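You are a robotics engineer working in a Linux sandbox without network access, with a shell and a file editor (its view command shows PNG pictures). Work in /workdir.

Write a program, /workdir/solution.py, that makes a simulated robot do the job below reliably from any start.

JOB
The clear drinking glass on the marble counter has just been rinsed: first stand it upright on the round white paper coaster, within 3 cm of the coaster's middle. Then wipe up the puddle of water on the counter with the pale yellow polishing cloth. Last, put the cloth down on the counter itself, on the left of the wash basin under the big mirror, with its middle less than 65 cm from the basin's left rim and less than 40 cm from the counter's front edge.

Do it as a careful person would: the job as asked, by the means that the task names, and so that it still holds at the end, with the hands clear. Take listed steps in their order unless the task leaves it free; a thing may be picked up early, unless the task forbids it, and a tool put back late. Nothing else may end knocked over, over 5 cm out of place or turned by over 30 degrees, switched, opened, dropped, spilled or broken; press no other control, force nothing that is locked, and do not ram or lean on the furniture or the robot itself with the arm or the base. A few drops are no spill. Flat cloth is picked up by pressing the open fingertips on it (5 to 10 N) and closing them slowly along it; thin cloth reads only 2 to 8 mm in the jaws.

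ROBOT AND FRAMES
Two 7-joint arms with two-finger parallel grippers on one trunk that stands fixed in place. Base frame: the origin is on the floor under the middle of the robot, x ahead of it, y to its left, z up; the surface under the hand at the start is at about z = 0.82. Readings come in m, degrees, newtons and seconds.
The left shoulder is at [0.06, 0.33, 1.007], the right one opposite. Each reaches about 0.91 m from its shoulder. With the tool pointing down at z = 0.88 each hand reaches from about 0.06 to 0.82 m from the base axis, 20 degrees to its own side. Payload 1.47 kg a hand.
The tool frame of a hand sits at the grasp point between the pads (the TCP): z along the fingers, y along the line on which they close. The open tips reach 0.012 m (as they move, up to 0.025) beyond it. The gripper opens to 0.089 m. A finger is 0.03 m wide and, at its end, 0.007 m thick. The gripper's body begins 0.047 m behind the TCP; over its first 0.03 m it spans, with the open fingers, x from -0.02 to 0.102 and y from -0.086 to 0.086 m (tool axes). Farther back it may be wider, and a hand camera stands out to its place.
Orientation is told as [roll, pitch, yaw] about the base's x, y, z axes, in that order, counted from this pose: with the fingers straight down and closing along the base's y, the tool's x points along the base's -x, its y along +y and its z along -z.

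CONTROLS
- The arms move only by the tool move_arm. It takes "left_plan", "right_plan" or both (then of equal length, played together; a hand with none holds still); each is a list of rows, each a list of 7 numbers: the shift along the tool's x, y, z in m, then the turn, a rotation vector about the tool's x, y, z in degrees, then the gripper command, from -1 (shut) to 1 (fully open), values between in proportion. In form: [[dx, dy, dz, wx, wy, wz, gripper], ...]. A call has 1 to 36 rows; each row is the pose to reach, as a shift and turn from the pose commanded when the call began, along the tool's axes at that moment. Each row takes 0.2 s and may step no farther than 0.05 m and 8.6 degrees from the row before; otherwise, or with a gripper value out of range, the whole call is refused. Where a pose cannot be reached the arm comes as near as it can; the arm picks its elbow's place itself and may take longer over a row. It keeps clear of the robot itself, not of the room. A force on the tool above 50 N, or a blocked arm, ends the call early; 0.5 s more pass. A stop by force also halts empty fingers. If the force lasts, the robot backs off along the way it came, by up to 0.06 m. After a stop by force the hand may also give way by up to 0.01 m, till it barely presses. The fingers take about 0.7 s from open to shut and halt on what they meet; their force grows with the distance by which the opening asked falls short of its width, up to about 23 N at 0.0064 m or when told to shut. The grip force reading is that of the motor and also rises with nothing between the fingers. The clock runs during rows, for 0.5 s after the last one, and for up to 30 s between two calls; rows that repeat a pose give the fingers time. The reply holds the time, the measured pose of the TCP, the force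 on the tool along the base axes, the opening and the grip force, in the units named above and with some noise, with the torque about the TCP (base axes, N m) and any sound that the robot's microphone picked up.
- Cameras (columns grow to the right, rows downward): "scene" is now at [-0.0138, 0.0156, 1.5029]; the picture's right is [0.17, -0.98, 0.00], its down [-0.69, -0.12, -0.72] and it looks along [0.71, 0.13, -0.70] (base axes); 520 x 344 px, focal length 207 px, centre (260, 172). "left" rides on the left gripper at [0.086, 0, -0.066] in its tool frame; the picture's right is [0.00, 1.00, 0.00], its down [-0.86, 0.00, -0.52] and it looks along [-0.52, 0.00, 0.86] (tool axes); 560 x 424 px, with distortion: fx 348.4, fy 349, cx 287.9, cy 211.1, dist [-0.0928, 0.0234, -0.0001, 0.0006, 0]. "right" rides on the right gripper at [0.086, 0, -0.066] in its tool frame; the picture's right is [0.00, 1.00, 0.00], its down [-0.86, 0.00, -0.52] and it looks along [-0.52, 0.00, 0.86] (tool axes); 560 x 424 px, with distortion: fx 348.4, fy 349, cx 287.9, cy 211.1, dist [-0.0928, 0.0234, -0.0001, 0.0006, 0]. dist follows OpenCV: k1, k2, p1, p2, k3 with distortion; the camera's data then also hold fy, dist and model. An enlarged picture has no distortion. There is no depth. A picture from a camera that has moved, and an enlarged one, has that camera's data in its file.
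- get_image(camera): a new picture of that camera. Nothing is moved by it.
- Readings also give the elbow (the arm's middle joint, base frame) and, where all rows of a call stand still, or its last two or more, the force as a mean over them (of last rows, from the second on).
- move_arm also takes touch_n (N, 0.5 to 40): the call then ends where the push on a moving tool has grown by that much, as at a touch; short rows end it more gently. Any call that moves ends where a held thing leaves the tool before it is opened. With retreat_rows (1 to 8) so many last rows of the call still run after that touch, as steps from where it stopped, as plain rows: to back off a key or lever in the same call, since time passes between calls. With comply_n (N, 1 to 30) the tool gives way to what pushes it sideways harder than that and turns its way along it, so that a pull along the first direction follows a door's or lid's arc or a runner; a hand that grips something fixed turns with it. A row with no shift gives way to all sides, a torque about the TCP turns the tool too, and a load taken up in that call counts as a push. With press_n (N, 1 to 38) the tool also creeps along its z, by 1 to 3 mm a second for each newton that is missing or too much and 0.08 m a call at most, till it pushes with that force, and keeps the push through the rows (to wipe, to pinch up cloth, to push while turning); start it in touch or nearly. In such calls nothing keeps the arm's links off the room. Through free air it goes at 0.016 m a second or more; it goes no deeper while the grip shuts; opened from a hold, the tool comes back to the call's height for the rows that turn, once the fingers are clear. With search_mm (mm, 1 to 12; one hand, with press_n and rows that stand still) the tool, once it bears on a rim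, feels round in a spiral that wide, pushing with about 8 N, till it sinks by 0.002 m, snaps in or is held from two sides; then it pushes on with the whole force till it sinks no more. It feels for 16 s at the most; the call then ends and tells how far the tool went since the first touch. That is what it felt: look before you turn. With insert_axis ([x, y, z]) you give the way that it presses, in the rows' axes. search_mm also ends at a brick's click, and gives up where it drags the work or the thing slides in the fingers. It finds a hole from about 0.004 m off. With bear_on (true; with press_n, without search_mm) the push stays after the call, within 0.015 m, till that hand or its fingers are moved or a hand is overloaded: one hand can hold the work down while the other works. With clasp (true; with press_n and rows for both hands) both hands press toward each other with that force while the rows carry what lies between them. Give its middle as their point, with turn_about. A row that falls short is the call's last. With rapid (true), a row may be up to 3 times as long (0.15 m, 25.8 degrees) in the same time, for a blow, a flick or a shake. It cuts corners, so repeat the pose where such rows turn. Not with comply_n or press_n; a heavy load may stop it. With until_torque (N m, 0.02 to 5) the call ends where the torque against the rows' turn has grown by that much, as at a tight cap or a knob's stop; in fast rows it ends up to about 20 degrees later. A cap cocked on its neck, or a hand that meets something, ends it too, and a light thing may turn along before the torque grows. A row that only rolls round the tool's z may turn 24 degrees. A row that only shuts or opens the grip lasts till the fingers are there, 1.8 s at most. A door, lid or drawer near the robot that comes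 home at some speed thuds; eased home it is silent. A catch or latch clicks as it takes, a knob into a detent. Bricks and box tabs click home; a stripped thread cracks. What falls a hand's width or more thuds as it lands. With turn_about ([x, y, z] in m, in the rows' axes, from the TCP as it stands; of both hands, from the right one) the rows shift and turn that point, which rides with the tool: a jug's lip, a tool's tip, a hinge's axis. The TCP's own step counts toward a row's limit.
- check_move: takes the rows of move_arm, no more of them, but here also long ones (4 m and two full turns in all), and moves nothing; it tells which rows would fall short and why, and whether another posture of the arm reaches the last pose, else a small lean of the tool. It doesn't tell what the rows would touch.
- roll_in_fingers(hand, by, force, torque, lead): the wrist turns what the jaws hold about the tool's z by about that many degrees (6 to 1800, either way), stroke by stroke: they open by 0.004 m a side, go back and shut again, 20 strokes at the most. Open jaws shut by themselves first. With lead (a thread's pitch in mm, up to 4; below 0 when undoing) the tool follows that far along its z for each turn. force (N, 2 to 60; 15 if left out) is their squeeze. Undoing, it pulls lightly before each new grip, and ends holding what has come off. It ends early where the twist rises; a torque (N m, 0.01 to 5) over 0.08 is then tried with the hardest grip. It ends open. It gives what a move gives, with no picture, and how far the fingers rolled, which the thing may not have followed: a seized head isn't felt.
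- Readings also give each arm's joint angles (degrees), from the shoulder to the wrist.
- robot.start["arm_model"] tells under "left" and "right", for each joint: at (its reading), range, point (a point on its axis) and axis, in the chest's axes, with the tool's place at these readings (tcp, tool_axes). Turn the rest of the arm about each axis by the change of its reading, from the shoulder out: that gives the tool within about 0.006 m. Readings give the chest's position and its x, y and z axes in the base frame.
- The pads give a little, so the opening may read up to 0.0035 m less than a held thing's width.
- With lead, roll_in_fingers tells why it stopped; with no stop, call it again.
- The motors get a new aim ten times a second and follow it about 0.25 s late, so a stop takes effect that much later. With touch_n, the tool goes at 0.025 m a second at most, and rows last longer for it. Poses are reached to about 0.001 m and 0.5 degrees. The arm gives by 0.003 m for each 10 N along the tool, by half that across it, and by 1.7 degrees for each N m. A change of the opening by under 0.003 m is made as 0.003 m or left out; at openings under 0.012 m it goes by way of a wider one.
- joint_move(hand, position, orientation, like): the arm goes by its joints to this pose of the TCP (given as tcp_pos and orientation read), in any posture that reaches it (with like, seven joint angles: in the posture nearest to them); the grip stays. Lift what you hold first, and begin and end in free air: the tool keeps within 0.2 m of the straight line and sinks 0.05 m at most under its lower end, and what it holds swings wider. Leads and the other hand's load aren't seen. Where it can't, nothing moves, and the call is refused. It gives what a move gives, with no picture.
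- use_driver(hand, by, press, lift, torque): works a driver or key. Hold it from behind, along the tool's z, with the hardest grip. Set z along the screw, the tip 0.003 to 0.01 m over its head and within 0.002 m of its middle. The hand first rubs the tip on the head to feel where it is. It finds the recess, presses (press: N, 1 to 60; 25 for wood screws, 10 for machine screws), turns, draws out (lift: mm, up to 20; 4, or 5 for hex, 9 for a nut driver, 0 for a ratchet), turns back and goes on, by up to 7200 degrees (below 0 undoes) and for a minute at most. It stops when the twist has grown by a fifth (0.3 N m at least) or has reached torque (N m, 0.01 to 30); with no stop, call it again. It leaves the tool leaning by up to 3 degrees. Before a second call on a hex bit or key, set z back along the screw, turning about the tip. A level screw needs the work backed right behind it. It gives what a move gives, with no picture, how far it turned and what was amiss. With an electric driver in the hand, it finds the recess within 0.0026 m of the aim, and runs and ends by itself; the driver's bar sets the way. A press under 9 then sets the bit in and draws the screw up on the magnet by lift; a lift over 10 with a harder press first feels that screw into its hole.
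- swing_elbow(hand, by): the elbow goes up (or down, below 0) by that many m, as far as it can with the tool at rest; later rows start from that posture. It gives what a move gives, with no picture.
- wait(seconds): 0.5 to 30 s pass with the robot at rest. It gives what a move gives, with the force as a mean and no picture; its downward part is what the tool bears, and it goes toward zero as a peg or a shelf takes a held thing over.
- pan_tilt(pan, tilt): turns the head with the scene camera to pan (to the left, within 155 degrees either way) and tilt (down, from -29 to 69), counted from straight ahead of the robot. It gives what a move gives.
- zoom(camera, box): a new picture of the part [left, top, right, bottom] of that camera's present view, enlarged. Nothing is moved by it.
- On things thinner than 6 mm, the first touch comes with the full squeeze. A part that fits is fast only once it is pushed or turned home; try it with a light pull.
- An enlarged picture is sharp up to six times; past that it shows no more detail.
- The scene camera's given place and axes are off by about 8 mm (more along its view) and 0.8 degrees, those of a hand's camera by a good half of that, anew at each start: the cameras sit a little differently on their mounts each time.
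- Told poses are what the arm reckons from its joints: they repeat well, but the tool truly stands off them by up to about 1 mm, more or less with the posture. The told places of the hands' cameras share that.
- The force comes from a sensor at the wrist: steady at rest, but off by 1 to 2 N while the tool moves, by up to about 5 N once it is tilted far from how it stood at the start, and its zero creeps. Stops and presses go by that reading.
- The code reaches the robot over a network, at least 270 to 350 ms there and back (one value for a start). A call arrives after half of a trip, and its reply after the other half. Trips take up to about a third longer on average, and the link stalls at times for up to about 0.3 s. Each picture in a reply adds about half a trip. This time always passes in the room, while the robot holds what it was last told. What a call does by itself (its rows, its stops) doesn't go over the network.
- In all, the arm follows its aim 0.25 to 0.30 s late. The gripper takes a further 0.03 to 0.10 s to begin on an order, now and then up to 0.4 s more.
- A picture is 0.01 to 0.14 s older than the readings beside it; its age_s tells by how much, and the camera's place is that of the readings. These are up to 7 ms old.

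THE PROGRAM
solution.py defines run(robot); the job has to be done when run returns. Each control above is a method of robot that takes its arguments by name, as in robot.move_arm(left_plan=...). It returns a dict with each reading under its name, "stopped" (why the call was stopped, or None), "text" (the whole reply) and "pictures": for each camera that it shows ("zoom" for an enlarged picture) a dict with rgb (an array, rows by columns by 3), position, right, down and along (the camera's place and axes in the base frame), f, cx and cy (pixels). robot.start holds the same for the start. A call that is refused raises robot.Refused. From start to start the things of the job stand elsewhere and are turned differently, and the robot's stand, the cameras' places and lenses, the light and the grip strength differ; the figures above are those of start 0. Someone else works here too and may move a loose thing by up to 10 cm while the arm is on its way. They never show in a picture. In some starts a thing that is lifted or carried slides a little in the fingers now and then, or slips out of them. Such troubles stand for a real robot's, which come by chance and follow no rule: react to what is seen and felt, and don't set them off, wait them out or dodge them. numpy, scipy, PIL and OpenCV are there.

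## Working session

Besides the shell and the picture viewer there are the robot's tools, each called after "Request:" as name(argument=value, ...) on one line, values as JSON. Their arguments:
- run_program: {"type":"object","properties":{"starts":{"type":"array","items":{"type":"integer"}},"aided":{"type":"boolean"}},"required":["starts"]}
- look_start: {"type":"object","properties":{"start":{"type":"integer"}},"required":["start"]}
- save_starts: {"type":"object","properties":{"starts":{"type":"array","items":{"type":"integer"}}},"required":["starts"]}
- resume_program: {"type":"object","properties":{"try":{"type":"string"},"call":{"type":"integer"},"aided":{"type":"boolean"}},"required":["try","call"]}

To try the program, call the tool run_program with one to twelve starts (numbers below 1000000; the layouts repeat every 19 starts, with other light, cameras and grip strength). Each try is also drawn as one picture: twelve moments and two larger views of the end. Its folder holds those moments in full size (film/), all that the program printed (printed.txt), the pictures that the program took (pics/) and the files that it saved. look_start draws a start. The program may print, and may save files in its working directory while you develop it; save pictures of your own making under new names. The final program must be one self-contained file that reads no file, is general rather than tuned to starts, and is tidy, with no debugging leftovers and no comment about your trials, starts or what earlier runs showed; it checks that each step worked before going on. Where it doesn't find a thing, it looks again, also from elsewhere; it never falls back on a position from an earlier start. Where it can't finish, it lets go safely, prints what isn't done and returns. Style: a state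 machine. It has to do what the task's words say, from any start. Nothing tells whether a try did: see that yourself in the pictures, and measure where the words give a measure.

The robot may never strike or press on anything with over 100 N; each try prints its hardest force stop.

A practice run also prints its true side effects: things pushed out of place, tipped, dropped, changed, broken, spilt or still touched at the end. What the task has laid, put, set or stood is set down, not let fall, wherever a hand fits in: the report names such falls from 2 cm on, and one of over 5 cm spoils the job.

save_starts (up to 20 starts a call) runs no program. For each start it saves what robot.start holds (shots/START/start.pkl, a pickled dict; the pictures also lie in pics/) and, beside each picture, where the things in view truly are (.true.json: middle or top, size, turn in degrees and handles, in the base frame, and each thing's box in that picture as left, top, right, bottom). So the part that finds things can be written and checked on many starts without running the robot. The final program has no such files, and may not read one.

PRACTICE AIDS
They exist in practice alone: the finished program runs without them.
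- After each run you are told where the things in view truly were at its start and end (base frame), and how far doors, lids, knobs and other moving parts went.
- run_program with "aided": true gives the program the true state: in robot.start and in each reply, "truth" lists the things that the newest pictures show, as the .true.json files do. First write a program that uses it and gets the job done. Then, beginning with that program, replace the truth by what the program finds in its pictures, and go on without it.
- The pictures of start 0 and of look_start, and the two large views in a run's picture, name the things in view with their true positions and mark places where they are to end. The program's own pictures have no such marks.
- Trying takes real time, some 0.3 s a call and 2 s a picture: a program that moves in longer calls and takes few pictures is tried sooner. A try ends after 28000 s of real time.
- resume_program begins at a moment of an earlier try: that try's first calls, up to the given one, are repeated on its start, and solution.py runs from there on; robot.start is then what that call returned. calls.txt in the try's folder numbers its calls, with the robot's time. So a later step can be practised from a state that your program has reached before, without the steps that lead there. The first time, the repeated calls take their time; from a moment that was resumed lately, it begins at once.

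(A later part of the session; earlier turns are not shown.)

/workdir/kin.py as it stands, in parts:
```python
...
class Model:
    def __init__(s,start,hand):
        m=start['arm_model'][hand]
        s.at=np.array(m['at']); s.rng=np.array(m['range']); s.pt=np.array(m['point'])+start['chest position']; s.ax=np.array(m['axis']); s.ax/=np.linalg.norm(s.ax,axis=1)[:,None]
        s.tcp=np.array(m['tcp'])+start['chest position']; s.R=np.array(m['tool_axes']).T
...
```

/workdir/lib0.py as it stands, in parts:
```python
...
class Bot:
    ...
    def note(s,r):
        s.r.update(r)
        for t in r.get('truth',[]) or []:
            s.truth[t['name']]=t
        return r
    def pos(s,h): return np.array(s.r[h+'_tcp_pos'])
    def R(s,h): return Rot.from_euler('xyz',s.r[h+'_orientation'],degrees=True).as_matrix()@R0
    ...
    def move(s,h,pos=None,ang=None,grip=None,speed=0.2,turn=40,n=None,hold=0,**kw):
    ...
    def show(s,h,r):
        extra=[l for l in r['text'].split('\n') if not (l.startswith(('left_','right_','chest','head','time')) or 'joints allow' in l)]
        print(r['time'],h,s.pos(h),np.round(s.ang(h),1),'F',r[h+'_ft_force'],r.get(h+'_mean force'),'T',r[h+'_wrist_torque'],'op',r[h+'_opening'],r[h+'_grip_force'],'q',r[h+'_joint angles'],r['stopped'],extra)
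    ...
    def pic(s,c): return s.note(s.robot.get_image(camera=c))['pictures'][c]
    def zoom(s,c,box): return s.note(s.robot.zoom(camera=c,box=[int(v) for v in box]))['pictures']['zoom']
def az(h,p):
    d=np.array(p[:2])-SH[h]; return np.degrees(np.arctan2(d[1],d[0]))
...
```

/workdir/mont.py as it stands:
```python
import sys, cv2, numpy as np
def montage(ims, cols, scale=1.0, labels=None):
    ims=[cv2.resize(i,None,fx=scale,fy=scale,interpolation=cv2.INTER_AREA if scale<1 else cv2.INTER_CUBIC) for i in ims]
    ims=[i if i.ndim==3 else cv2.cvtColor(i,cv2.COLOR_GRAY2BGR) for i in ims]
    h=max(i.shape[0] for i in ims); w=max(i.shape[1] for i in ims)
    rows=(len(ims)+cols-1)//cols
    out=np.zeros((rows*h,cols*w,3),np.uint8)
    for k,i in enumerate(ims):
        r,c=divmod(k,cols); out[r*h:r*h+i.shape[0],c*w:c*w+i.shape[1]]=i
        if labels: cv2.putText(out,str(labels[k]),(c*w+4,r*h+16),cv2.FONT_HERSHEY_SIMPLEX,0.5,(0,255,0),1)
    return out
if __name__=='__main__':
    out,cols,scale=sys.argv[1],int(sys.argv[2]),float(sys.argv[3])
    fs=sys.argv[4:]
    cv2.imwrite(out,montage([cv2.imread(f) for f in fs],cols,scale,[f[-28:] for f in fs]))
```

View /workdir/tmp/m1.png

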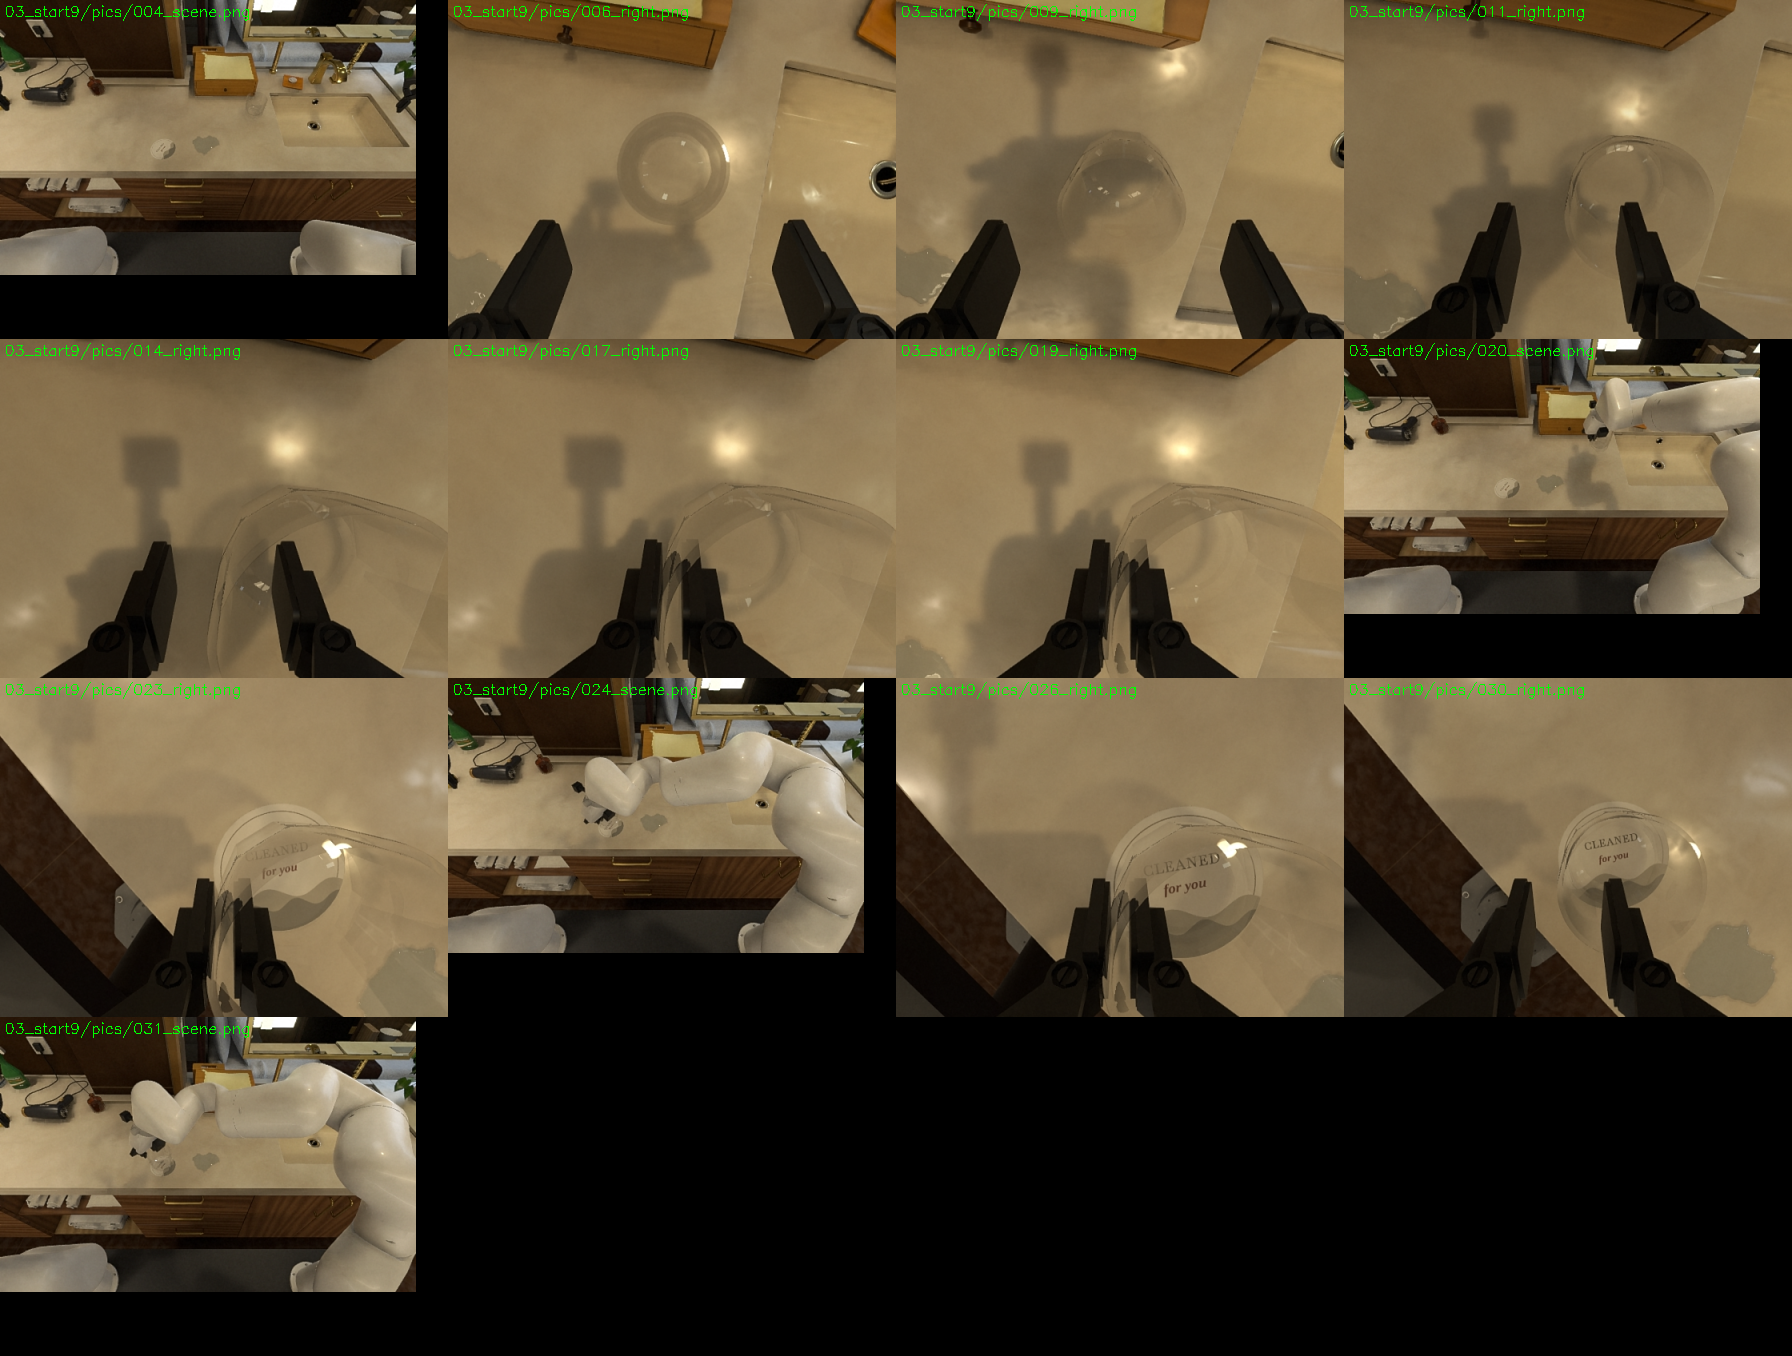

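```bash
cd /workdir; cat > exp.py <<'E'
def run(robot):
    b=Bot(robot); b.note(robot.wait(seconds=0.5)); b.grip['right']=-0.3
    h='right'
    b.move(h,[0.5,-0.1,1.08],[20,30,0],grip=1)
    p=np.array([0.815,-0.125,0.922]); a=az(h,p)
    b.move(h,p+[-0.06,0,0.12],[a,30,0]); b.pic(h)
    a=5
    b.move(h,p+[0,0,0.04],[a,30,0]); b.pic(h)
    b.move(h,p+[0,0,0.0],speed=0.02,touch_n=4); b.pic(h)
    b.move(h,n=4,press_n=7)
    b.move(h,grip=-1,n=20,hold=3,press_n=7); b.pic(h)
    b.move(h,b.pos(h)+[-0.01,0,0.05],speed=0.05,hold=2); b.pic(h)
    b.move(h,[0.70,-0.13,1.18],speed=0.1,hold=3); b.pic(h); b.pic('scene'); print(b.truth['polishing cloth'])
    b.move(h,[0.55,-0.2,1.18],[10,10,0],speed=0.1,hold=3); b.pic(h); b.pic('scene'); print(b.truth['polishing cloth'])
E
cat lib0.py exp.py > solution.py
```

```text
(no output)
```

Request:
resume_program(try="003_start9", call=25, aided=true)

```text
start 9: the program ran to its end; ended at 83 s after 19 calls; force stops 0; side effects: glass cloth is still touched; glass cloth was laid on the spill, not wiped over it; picture: runs/004_start9/film.png
truly, at the start (base frame, m): drinking glass middle [0.656, -0.221, 0.864], turned -85.0 degrees; right coaster top [0.454, 0.167, 0.82], turned -7.0 degrees; polishing cloth middle [0.871, -0.108, 0.919], its own corners [[0.962, -0.001, 0.921], [0.964, -0.215, 0.921], [0.959, -0.22, 0.918], [0.999, 0.022, 0.918]], 54% lying open; wash counter top [0.56, 0.03, 0.82], turned -90.0 degrees; paper coaster middle [0.454, 0.167, 0.82], turned -28.0 degrees
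truly, at the end (base frame, m): drinking glass middle [0.453, 0.169, 0.864], turned -43.0 degrees; right coaster top [0.454, 0.167, 0.82], turned -7.0 degrees; polishing cloth middle [0.572, -0.193, 1.102], its own corners [[0.601, -0.13, 1.011], [0.601, -0.237, 1.024], [0.596, -0.233, 1.018], [0.607, -0.134, 0.961]], 14% lying open; wash counter top [0.56, 0.03, 0.82], turned -90.0 degrees
truly, parts that move: bamboo box drawer slides from 0 (shut) to 150 (open) mm: 0 at the start, 0 to 0 on the way, 0 at the end; top supply drawer slides from 0 (shut) to 360 (open) mm: 0 at the start, 0 to 0 on the way, 0 at the end; wash basin stopper turns from 0 (shut) to 90 (open) degrees: 90 at the start, 90 to 90 on the way, 90 at the end; mirror light button slides from 0 (shut) to 4 (open) mm: -0 at the start, -0 to -0 on the way, -0 at the end
0784] [19.9 29.9  0.5] F [0.0, 0.1, -0.7] None T [0.01, -0.04, -0.01] op 0.0887 0.0 q [20.0, -18.0, 8.0, 128.3, -1.8, 39.9, 9.2] None []
55.0 right [ 0.7553 -0.1259  1.0462] [15.1 30.3 -0.2] F [0.0, -0.2, -0.2] None T [0.04, -0.02, 0.02] op 0.0887 0.2 q [14.2, 28.0, 3.2, 78.1, -3.6, 43.7, 3.5] None []
57.3 right [ 0.8141 -0.1241  0.9602] [ 5.  29.7  0. ] F [0.3, 0.0, -0.5] None T [0.01, 0.01, 0.01] op 0.0887 0.1 q [17.6, 45.5, -2.0, 63.2, -6.4, 42.3, 15.3] None []
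60.5 right [ 0.8153 -0.1249  0.9378] [ 5.  29.9  0. ] F [-0.2, -0.4, 1.2] None T [0.03, -0.01, 0.02] op 0.0887 0.4 q [17.6, 46.6, -2.1, 65.1, -6.6, 39.1, 15.6] stopped in row 9 (right hand): the force on the tool changed by as much as was asked; the commanded pose now lies on the row's line, as far along as the tool got ["stopped in row 9 (right hand): the force on the tool changed by as much as was asked; the commanded pose now lies on the row's line, as far along as the tool got"]
62.9 right [ 0.8178 -0.1242  0.9369] [ 5.  30.   0.1] F [-1.8, -0.7, 5.5] [-1.22, -0.61, 3.93] T [0.0, 0.06, 0.03] op 0.0887 0.7 q [17.6, 47.3, -2.1, 64.3, -6.6, 39.2, 15.6] None []
68.6 right [ 0.8157 -0.1246  0.9479] [ 5.2 30.7  0.1] F [1.4, 0.4, 8.4] [0.02, -0.22, 9.34] T [0.05, -0.1, -0.01] op 0.0085 20.6 q [17.5, 45.7, -2.0, 65.4, -6.6, 38.9, 15.3] None []
72.6 right [ 0.8051 -0.1245  0.9871] [ 5.3 29.8 -0.1] F [0.1, -0.2, -0.6] [0.08, -0.27, -0.59] T [0.02, -0.02, 0.02] op 0.008 20.0 q [17.8, 42.3, -1.9, 64.3, -6.5, 44.4, 15.0] None []
77.0 right [ 0.7001 -0.13    1.1798] [ 5.3 29.8 -0.1] F [0.0, -0.1, -0.8] [0.02, -0.33, -0.61] T [0.01, -0.03, 0.01] op 0.008 19.1 q [20.6, 19.1, -1.4, 68.6, -7.4, 63.4, 15.8] None []
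{'name': 'polishing cloth', 'centre': [0.732, -0.124, 1.109], 'corners': [[0.812, -0.094, 1.079], [0.758, -0.053, 1.027], [0.653, -0.15, 1.105], [0.739, -0.196, 1.081]], 'top_z': 1.191, 'own_corners': [[0.758, -0.053, 1.027], [0.757, -0.182, 1.041], [0.75, -0.183, 1.036], [0.761, -0.053, 0.978]], 'lies_open': 0.14}
81.5 right [ 0.5496 -0.2005  1.1794] [10.1 10.2  0.2] F [0.1, -0.4, -0.6] [-0.3, -0.36, -0.68] T [0.04, 0.0, -0.02] op 0.008 19.9 q [16.6, 0.3, -1.5, 84.3, -0.7, 85.2, 5.1] None []
{'name': 'polishing cloth', 'centre': [0.571, -0.194, 1.102], 'corners': [[0.653, -0.177, 1.078], [0.632, -0.133, 1.045], [0.481, -0.183, 1.083], [0.483, -0.228, 1.124]], 'top_z': 1.199, 'own_corners': [[0.6, -0.132, 1.01], [0.6, -0.239, 1.024], [0.595, -0.235, 1.018], [0.605, -0.136, 0.96]], 'lies_open': 0.14}
```

```bash
cd /workdir; d=$(ls -d runs/*|tail -1); echo $d; cat $d/printed.txt; ls $d/pics/*.png; python3 mont.py tmp/m1.png 3 1 $(ls $d/pics/*.png | tail -n 9)
```

```text
runs/004_start9
51.9 right [ 0.5004 -0.1     1.0784] [19.9 29.9  0.5] F [0.0, 0.1, -0.7] None T [0.01, -0.04, -0.01] op 0.0887 0.0 q [20.0, -18.0, 8.0, 128.3, -1.8, 39.9, 9.2] None []
55.0 right [ 0.7553 -0.1259  1.0462] [15.1 30.3 -0.2] F [0.0, -0.2, -0.2] None T [0.04, -0.02, 0.02] op 0.0887 0.2 q [14.2, 28.0, 3.2, 78.1, -3.6, 43.7, 3.5] None []
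57.3 right [ 0.8141 -0.1241  0.9602] [ 5.  29.7  0. ] F [0.3, 0.0, -0.5] None T [0.01, 0.01, 0.01] op 0.0887 0.1 q [17.6, 45.5, -2.0, 63.2, -6.4, 42.3, 15.3] None []
60.5 right [ 0.8153 -0.1249  0.9378] [ 5.  29.9  0. ] F [-0.2, -0.4, 1.2] None T [0.03, -0.01, 0.02] op 0.0887 0.4 q [17.6, 46.6, -2.1, 65.1, -6.6, 39.1, 15.6] stopped in row 9 (right hand): the force on the tool changed by as much as was asked; the commanded pose now lies on the row's line, as far along as the tool got ["stopped in row 9 (right hand): the force on the tool changed by as much as was asked; the commanded pose now lies on the row's line, as far along as the tool got"]
62.9 right [ 0.8178 -0.1242  0.9369] [ 5.  30.   0.1] F [-1.8, -0.7, 5.5] [-1.22, -0.61, 3.93] T [0.0, 0.06, 0.03] op 0.0887 0.7 q [17.6, 47.3, -2.1, 64.3, -6.6, 39.2, 15.6] None []
68.6 right [ 0.8157 -0.1246  0.9479] [ 5.2 30.7  0.1] F [1.4, 0.4, 8.4] [0.02, -0.22, 9.34] T [0.05, -0.1, -0.01] op 0.0085 20.6 q [17.5, 45.7, -2.0, 65.4, -6.6, 38.9, 15.3] None []
72.6 right [ 0.8051 -0.1245  0.9871] [ 5.3 29.8 -0.1] F [0.1, -0.2, -0.6] [0.08, -0.27, -0.59] T [0.02, -0.02, 0.02] op 0.008 20.0 q [17.8, 42.3, -1.9, 64.3, -6.5, 44.4, 15.0] None []
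77.0 right [ 0.7001 -0.13    1.1798] [ 5.3 29.8 -0.1] F [0.0, -0.1, -0.8] [0.02, -0.33, -0.61] T [0.01, -0.03, 0.01] op 0.008 19.1 q [20.6, 19.1, -1.4, 68.6, -7.4, 63.4, 15.8] None []
{'name': 'polishing cloth', 'centre': [0.732, -0.124, 1.109], 'corners': [[0.812, -0.094, 1.079], [0.758, -0.053, 1.027], [0.653, -0.15, 1.105], [0.739, -0.196, 1.081]], 'top_z': 1.191, 'own_corners': [[0.758, -0.053, 1.027], [0.757, -0.182, 1.041], [0.75, -0.183, 1.036], [0.761, -0.053, 0.978]], 'lies_open': 0.14}
81.5 right [ 0.5496 -0.2005  1.1794] [10.1 10.2  0.2] F [0.1, -0.4, -0.6] [-0.3, -0.36, -0.68] T [0.04, 0.0, -0.02] op 0.008 19.9 q [16.6, 0.3, -1.5, 84.3, -0.7, 85.2, 5.1] None []
{'name': 'polishing cloth', 'centre': [0.571, -0.194, 1.102], 'corners': [[0.653, -0.177, 1.078], [0.632, -0.133, 1.045], [0.481, -0.183, 1.083], [0.483, -0.228, 1.124]], 'top_z': 1.199, 'own_corners': [[0.6, -0.132, 1.01], [0.6, -0.239, 1.024], [0.595, -0.235, 1.018], [0.605, -0.136, 0.96]], 'lies_open': 0.14}
runs/004_start9/pics/032_scene.png
runs/004_start9/pics/037_right.png
runs/004_start9/pics/039_right.png
runs/004_start9/pics/042_right.png
runs/004_start9/pics/046_right.png
runs/004_start9/pics/048_right.png
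runs/004_start9/pics/051_right.png
runs/004_start9/pics/052_scene.png
runs/004_start9/pics/054_right.png
runs/004_start9/pics/055_scene.png
```

View /workdir/tmp/m1.png

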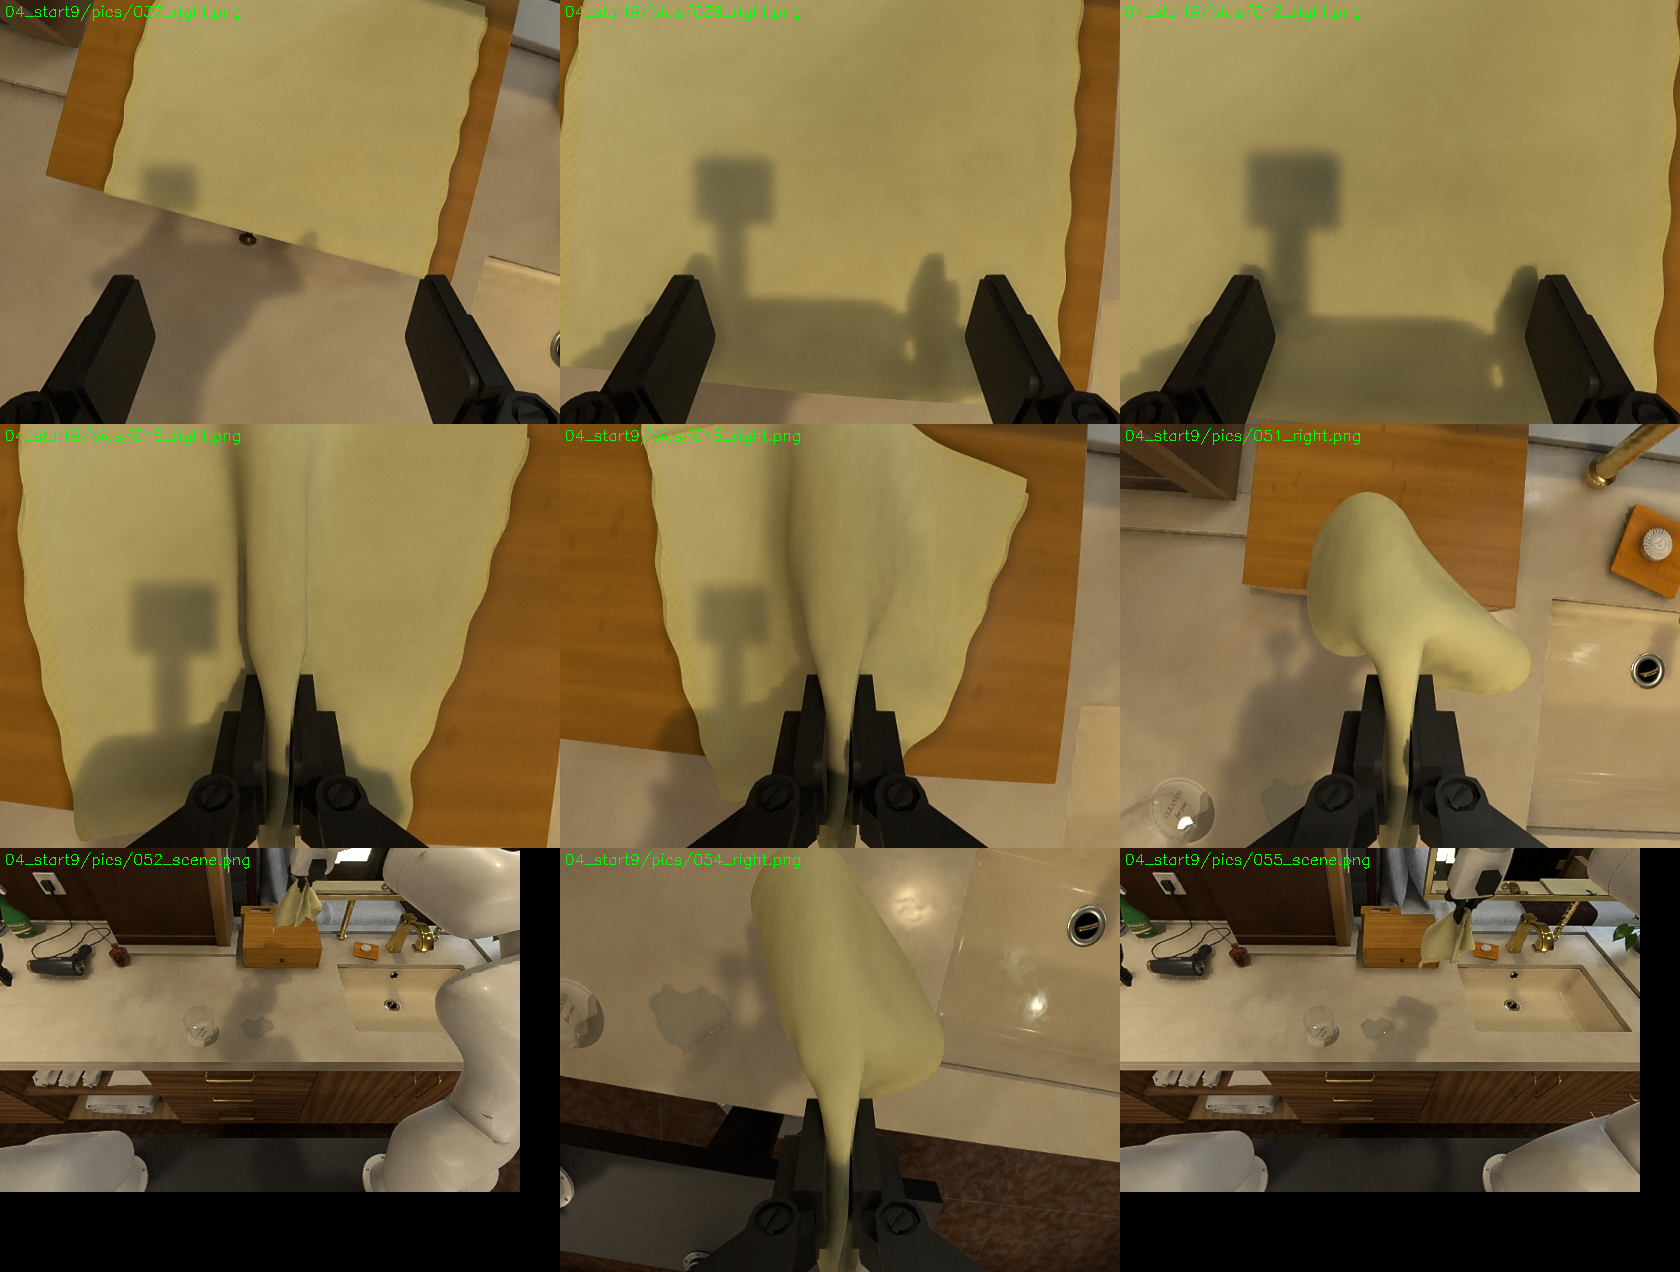

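```bash
cd /workdir; cat > vis.py <<'E'
import numpy as np, cv2, json
def load(path):
    p=json.load(open(path[:-4]+'.json')); p['rgb']=cv2.imread(path)[:,:,::-1].copy()
    for k in ('position','right','down','along'): p[k]=np.array(p[k])
    return p
def project(pic,P):
    d=np.asarray(P,float)-pic['position']
    z=np.maximum(d@pic['along'],1e-3); x=d@pic['right']/z; y=d@pic['down']/z
    if pic.get('dist') is not None:
        k1,k2,p1,p2,k3=pic['dist']; r2=np.minimum(x*x+y*y,2.0); s=1+r2*(k1+r2*(k2+r2*k3))
        x,y=x*s+2*p1*x*y+p2*(r2+2*x*x),y*s+p1*(r2+2*y*y)+2*p2*x*y
    return np.stack([pic['cx']+pic['f']*x,pic['cy']+pic.get('fy',pic['f'])*y],-1)
def ortho(pic,x0,x1,y0,y1,z,res):
    X,Y=np.meshgrid(np.arange(x1,x0,-res),np.arange(y1,y0,-res),indexing='ij')
    uv=project(pic,np.stack([X,Y,np.full_like(X,z)],-1)).astype(np.float32)
    return cv2.remap(pic['rgb'],uv[...,0],uv[...,1],cv2.INTER_CUBIC)
def grid(im,x1,y1,res,step=0.05):
    im=im.copy()
    for x in np.arange(np.floor(x1/step)*step,x1-im.shape[0]*res,-step):
        r=int(round((x1-x)/res)); im[r,::4]=(0,255,0); cv2.putText(im,f'{x:.2f}',(2,r-2),0,0.35,(0,255,0))
    for y in np.arange(np.floor(y1/step)*step,y1-im.shape[1]*res,-step):
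        c=min(int(round((y1-y)/res)),im.shape[1]-1); im[::4,c]=(0,255,0); cv2.putText(im,f'{y:.2f}',(c+2,10),0,0.35,(0,255,0))
    return im
E
python3 - <<'E'
from vis import *
from mont import montage
ims=[grid(ortho(load(f),0.3,0.8,-0.4,0.3,0.82,0.001),0.8,0.3,0.001)[:,:,::-1] for f in ['runs/003_start9/pics/004_scene.png','runs/004_start9/pics/054_right.png']]
cv2.imwrite('tmp/m1.png',montage(ims,2))
E
```

```text
(no output)
```

View /workdir/tmp/m1.png

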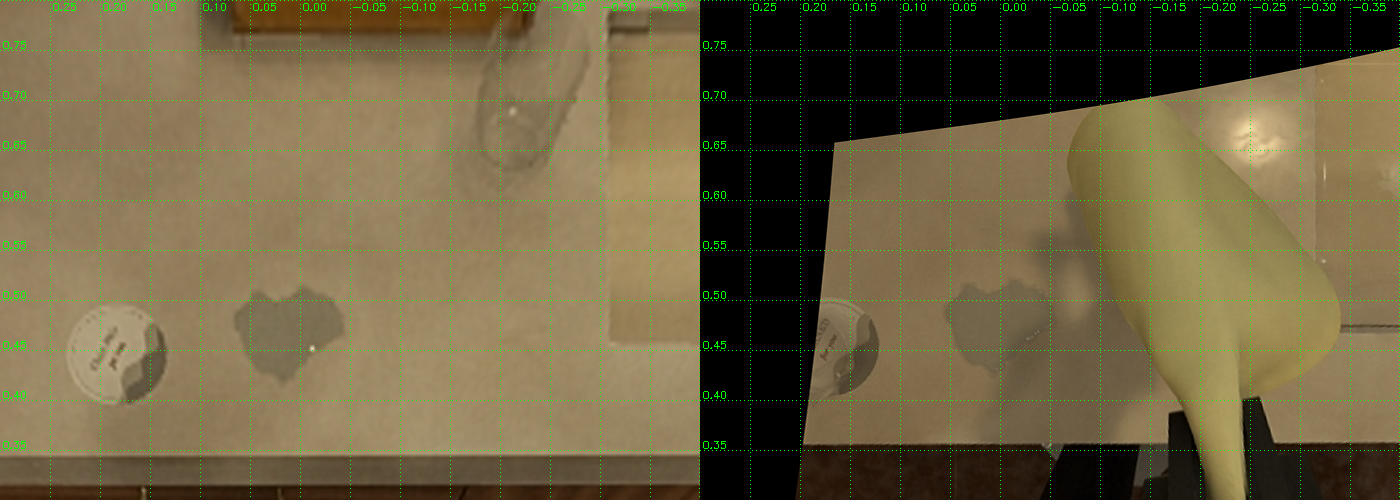

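```bash
cd /workdir; cat runs/004_start9/calls.txt | tail -8; cat > exp.py <<'E'
def run(robot):
    b=Bot(robot); b.note(robot.wait(seconds=0.5)); b.grip['right']=-1
    h='right'
    b.move(h,[0.63,-0.02,1.05],[5,10,0],speed=0.15)
    b.move(h,[0.57,-0.01,0.875],[5,10,0],speed=0.12); b.pic(h)
    b.move(h,[0.56,-0.01,0.83],speed=0.02,touch_n=3); b.pic(h); b.pic('scene'); print(b.truth['polishing cloth'])
    p=b.pos(h)
    b.move(h,[0.42,-0.01,p[2]],speed=0.06,press_n=5); b.pic(h); b.pic('scene'); print(b.truth['polishing cloth'])
    b.move(h,[0.45,-0.03,1.06],speed=0.15)
    b.move(h,[0.50,-0.2,1.08],speed=0.15); b.pic(h); b.pic('scene'); b.zoom('scene',[190,130,320,216]); print(b.truth['polishing cloth'])
E
cat lib0.py exp.py > solution.py
```

```text
37 72.6 s move_arm
38 73.0 s get_image
39 77.0 s move_arm
40 77.3 s get_image
41 78.0 s get_image
42 81.5 s move_arm
43 81.9 s get_image
44 82.5 s get_image
```

Request:
resume_program(try="004_start9", call=44, aided=true)

```text
start 9: the program ran to its end; ended at 104 s after 15 calls; force stops 0; side effects: glass cloth is still touched; picture: runs/005_start9/film.png
truly, at the start (base frame, m): drinking glass middle [0.656, -0.221, 0.864], turned -85.0 degrees; right coaster top [0.454, 0.167, 0.82], turned -7.0 degrees; polishing cloth middle [0.871, -0.108, 0.919], its own corners [[0.962, -0.001, 0.921], [0.964, -0.215, 0.921], [0.959, -0.22, 0.918], [0.999, 0.022, 0.918]], 54% lying open; wash counter top [0.56, 0.03, 0.82], turned -90.0 degrees; paper coaster middle [0.454, 0.167, 0.82], turned -28.0 degrees
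truly, at the end (base frame, m): drinking glass middle [0.453, 0.169, 0.864], turned -43.0 degrees; polishing cloth middle [0.526, -0.194, 1.004], its own corners [[0.566, -0.142, 0.917], [0.558, -0.245, 0.927], [0.555, -0.228, 0.919], [0.565, -0.141, 0.865]], 15% lying open; wash counter top [0.56, 0.03, 0.82], turned -90.0 degrees; bamboo box drawer middle [0.852, -0.095, 0.853], slid to 0.0 (shut 0.0, open 0.15)
truly, parts that move: top supply drawer slides from 0 (shut) to 360 (open) mm: 0 at the start, 0 to 0 on the way, 0 at the end; mirror light button slides from 0 (shut) to 4 (open) mm: -0 at the start, -0 to -0 on the way, -0 at the end; bamboo box drawer slides from 0 (shut) to 150 (open) mm: 0 at the start, 0 to 0 on the way, 0 at the end; middle supply drawer slides from 0 (shut) to 360 (open) mm: 0 at the start, 0 to 0 on the way, 0 at the end
86.8 right [ 0.6306 -0.0204  1.0509] [ 4.7  9.8 -0.3] F [0.0, -0.3, -0.1] None T [0.01, -0.02, 0.02] op 0.008 19.7 q [27.5, 29.1, 3.8, 66.3, -6.6, 76.0, 27.1] None []
89.3 right [ 0.5703 -0.0097  0.8744] [ 5.2 10.3  0.1] F [0.2, 0.0, -0.3] None T [0.0, -0.01, 0.02] op 0.008 19.1 q [29.8, 24.6, 4.1, 102.8, -9.3, 43.9, 34.5] None []
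92.1 right [ 0.5673 -0.0099  0.8605] [ 5.2 10.2  0.1] F [0.6, 0.0, 1.5] None T [0.03, -0.03, 0.02] op 0.008 19.5 q [29.9, 25.3, 4.0, 104.2, -9.7, 41.9, 34.9] stopped in row 6 (right hand): the force on the tool changed by as much as was asked; the commanded pose now lies on the row's line, as far along as the tool got ["stopped in row 6 (right hand): the force on the tool changed by as much as was asked; the commanded pose now lies on the row's line, as far along as the tool got"]
{'name': 'polishing cloth', 'centre': [0.6, 0.007, 0.835], 'corners': [[0.704, 0.038, 0.827], [0.539, 0.051, 0.831], [0.501, -0.004, 0.835], [0.671, -0.077, 0.824]], 'top_z': 0.88, 'own_corners': [[0.673, 0.042, 0.822], [0.671, -0.077, 0.824], [0.66, -0.069, 0.822], [0.693, 0.043, 0.823]], 'lies_open': 0.26}
96.8 right [ 0.4256 -0.0088  0.8564] [ 5.  11.   0.5] F [4.6, 0.0, 9.5] None T [0.03, -0.1, -0.01] op 0.008 19.8 q [36.5, 7.0, 6.6, 131.1, -12.9, 33.6, 48.1] None []
{'name': 'polishing cloth', 'centre': [0.462, 0.003, 0.833], 'corners': [[0.583, -0.018, 0.826], [0.495, 0.067, 0.831], [0.363, 0.009, 0.832], [0.519, -0.092, 0.824]], 'top_z': 0.875, 'own_corners': [[0.541, 0.025, 0.822], [0.519, -0.092, 0.824], [0.51, -0.082, 0.822], [0.581, -0.03, 0.822]], 'lies_open': 0.27}
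100.2 right [ 0.4491 -0.0299  1.0522] [ 5.1 10.2  0.1] F [-0.1, 0.0, -1.4] None T [-0.01, -0.03, 0.01] op 0.008 20.0 q [33.6, -4.5, 6.2, 110.4, -5.7, 65.8, 36.7] None []
102.4 right [ 0.5004 -0.1989  1.0803] [ 5.2 10.2  0.2] F [-0.3, 0.0, -1.2] None T [-0.01, -0.05, 0.01] op 0.008 19.9 q [24.1, -12.1, -5.9, 113.8, -3.6, 68.2, 14.0] None []
{'name': 'polishing cloth', 'centre': [0.526, -0.193, 1.004], 'corners': [[0.614, -0.184, 0.974], [0.589, -0.133, 0.956], [0.433, -0.202, 1.025], [0.445, -0.218, 1.024]], 'top_z': 1.1, 'own_corners': [[0.57, -0.147, 0.918], [0.555, -0.241, 0.926], [0.552, -0.22, 0.918], [0.572, -0.144, 0.865]], 'lies_open': 0.14}
```

```bash
cd /workdir; d=$(ls -d runs/*|tail -1); echo $d; cut -c1-330 $d/printed.txt; python3 mont.py tmp/m1.png 3 1 $(ls $d/pics/*.png | tail -n 8)
```

```text
runs/005_start9
86.8 right [ 0.6306 -0.0204  1.0509] [ 4.7  9.8 -0.3] F [0.0, -0.3, -0.1] None T [0.01, -0.02, 0.02] op 0.008 19.7 q [27.5, 29.1, 3.8, 66.3, -6.6, 76.0, 27.1] None []
89.3 right [ 0.5703 -0.0097  0.8744] [ 5.2 10.3  0.1] F [0.2, 0.0, -0.3] None T [0.0, -0.01, 0.02] op 0.008 19.1 q [29.8, 24.6, 4.1, 102.8, -9.3, 43.9, 34.5] None []
92.1 right [ 0.5673 -0.0099  0.8605] [ 5.2 10.2  0.1] F [0.6, 0.0, 1.5] None T [0.03, -0.03, 0.02] op 0.008 19.5 q [29.9, 25.3, 4.0, 104.2, -9.7, 41.9, 34.9] stopped in row 6 (right hand): the force on the tool changed by as much as was asked; the commanded pose now lies on the row's line, as far along as the tool got ["stopped 
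{'name': 'polishing cloth', 'centre': [0.6, 0.007, 0.835], 'corners': [[0.704, 0.038, 0.827], [0.539, 0.051, 0.831], [0.501, -0.004, 0.835], [0.671, -0.077, 0.824]], 'top_z': 0.88, 'own_corners': [[0.673, 0.042, 0.822], [0.671, -0.077, 0.824], [0.66, -0.069, 0.822], [0.693, 0.043, 0.823]], 'lies_open': 0.26}
96.8 right [ 0.4256 -0.0088  0.8564] [ 5.  11.   0.5] F [4.6, 0.0, 9.5] None T [0.03, -0.1, -0.01] op 0.008 19.8 q [36.5, 7.0, 6.6, 131.1, -12.9, 33.6, 48.1] None []
{'name': 'polishing cloth', 'centre': [0.462, 0.003, 0.833], 'corners': [[0.583, -0.018, 0.826], [0.495, 0.067, 0.831], [0.363, 0.009, 0.832], [0.519, -0.092, 0.824]], 'top_z': 0.875, 'own_corners': [[0.541, 0.025, 0.822], [0.519, -0.092, 0.824], [0.51, -0.082, 0.822], [0.581, -0.03, 0.822]], 'lies_open': 0.27}
100.2 right [ 0.4491 -0.0299  1.0522] [ 5.1 10.2  0.1] F [-0.1, 0.0, -1.4] None T [-0.01, -0.03, 0.01] op 0.008 20.0 q [33.6, -4.5, 6.2, 110.4, -5.7, 65.8, 36.7] None []
102.4 right [ 0.5004 -0.1989  1.0803] [ 5.2 10.2  0.2] F [-0.3, 0.0, -1.2] None T [-0.01, -0.05, 0.01] op 0.008 19.9 q [24.1, -12.1, -5.9, 113.8, -3.6, 68.2, 14.0] None []
{'name': 'polishing cloth', 'centre': [0.526, -0.193, 1.004], 'corners': [[0.614, -0.184, 0.974], [0.589, -0.133, 0.956], [0.433, -0.202, 1.025], [0.445, -0.218, 1.024]], 'top_z': 1.1, 'own_corners': [[0.57, -0.147, 0.918], [0.555, -0.241, 0.926], [0.552, -0.22, 0.918], [0.572, -0.144, 0.865]], 'lies_open': 0.14}
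```

View /workdir/tmp/m1.png

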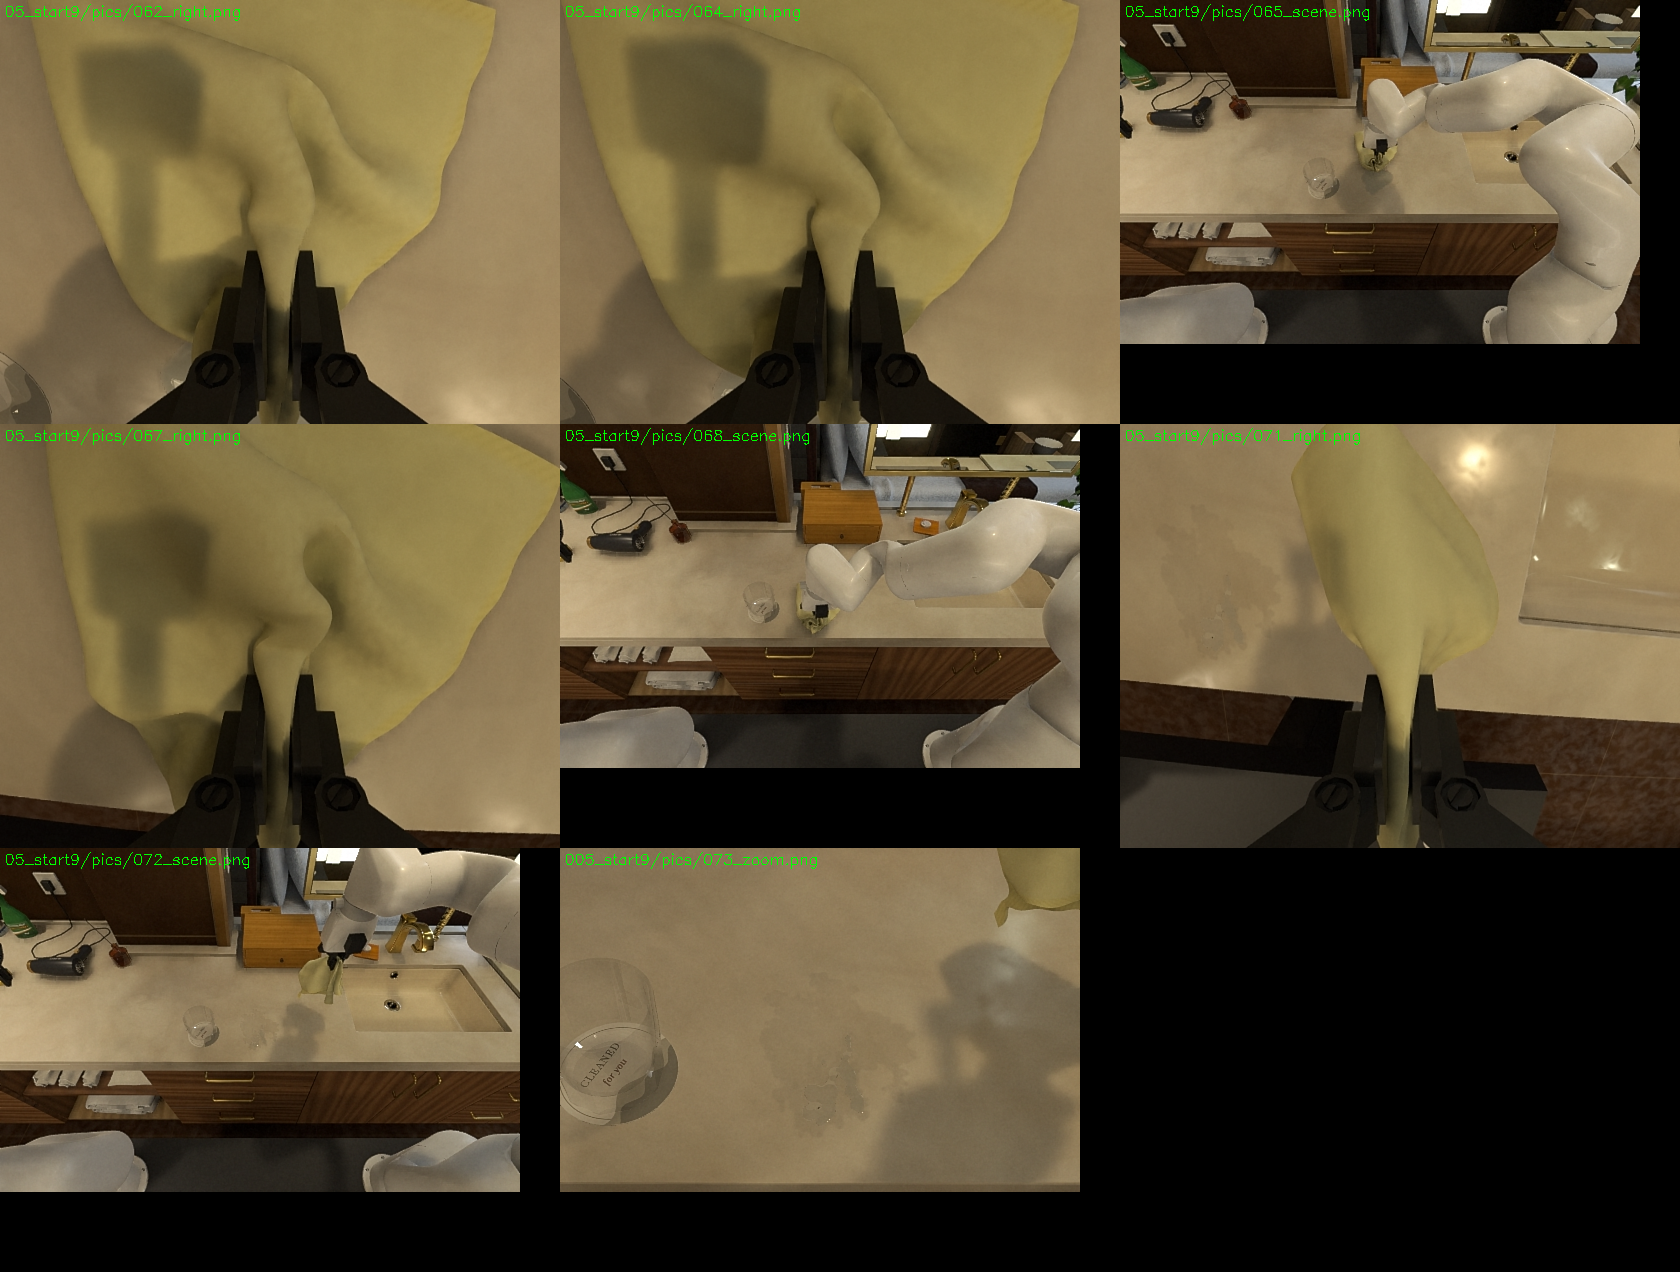

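```bash
cd /workdir; cat >> lib0.py <<'E'
def sweep(b,h,pts,speed,**kw):
    p0,Rc=b.pos(h),b.R(h); rows=[]; last=p0
    for q in pts:
        q=np.array([q[0],q[1],p0[2]]); n=int(np.ceil(np.linalg.norm(q-last)/(speed*0.2)))
        rows+=[[*map(float,Rc.T@(last+(q-last)*k/n-p0)),0,0,0,b.grip[h]] for k in range(1,n+1)]; last=q
    r=b.note(b.robot.move_arm(**{h+'_plan':rows},**kw)); b.show(h,r); return r
E
cat > exp.py <<'E'
def run(robot):
    b=Bot(robot); b.note(robot.wait(seconds=0.5)); b.grip['right']=-1
    h='right'
    for rep in range(2):
        b.move(h,[0.62,-0.02,1.05],[5,10,0],speed=0.2)
        b.move(h,[0.55,0.015,0.875],[5,10,0],speed=0.15)
        b.move(h,[0.55,0.015,0.83],speed=0.02,touch_n=3)
        sweep(b,h,[(0.41,0.02),(0.41,-0.03),(0.50,-0.03)],0.06,press_n=5); b.pic(h)
        sweep(b,h,[(0.50,0.0),(0.40,0.0),(0.40,-0.10)],0.06,press_n=5); b.pic(h); print(b.truth['polishing cloth'])
        b.move(h,[0.45,-0.15,1.06],speed=0.15)
        b.move(h,[0.55,-0.25,1.08],speed=0.15,hold=3); b.pic(h); b.zoom('scene',[190,130,320,216]); print(b.truth['polishing cloth'])
E
cat lib0.py exp.py > solution.py
```

```text
(no output)
```

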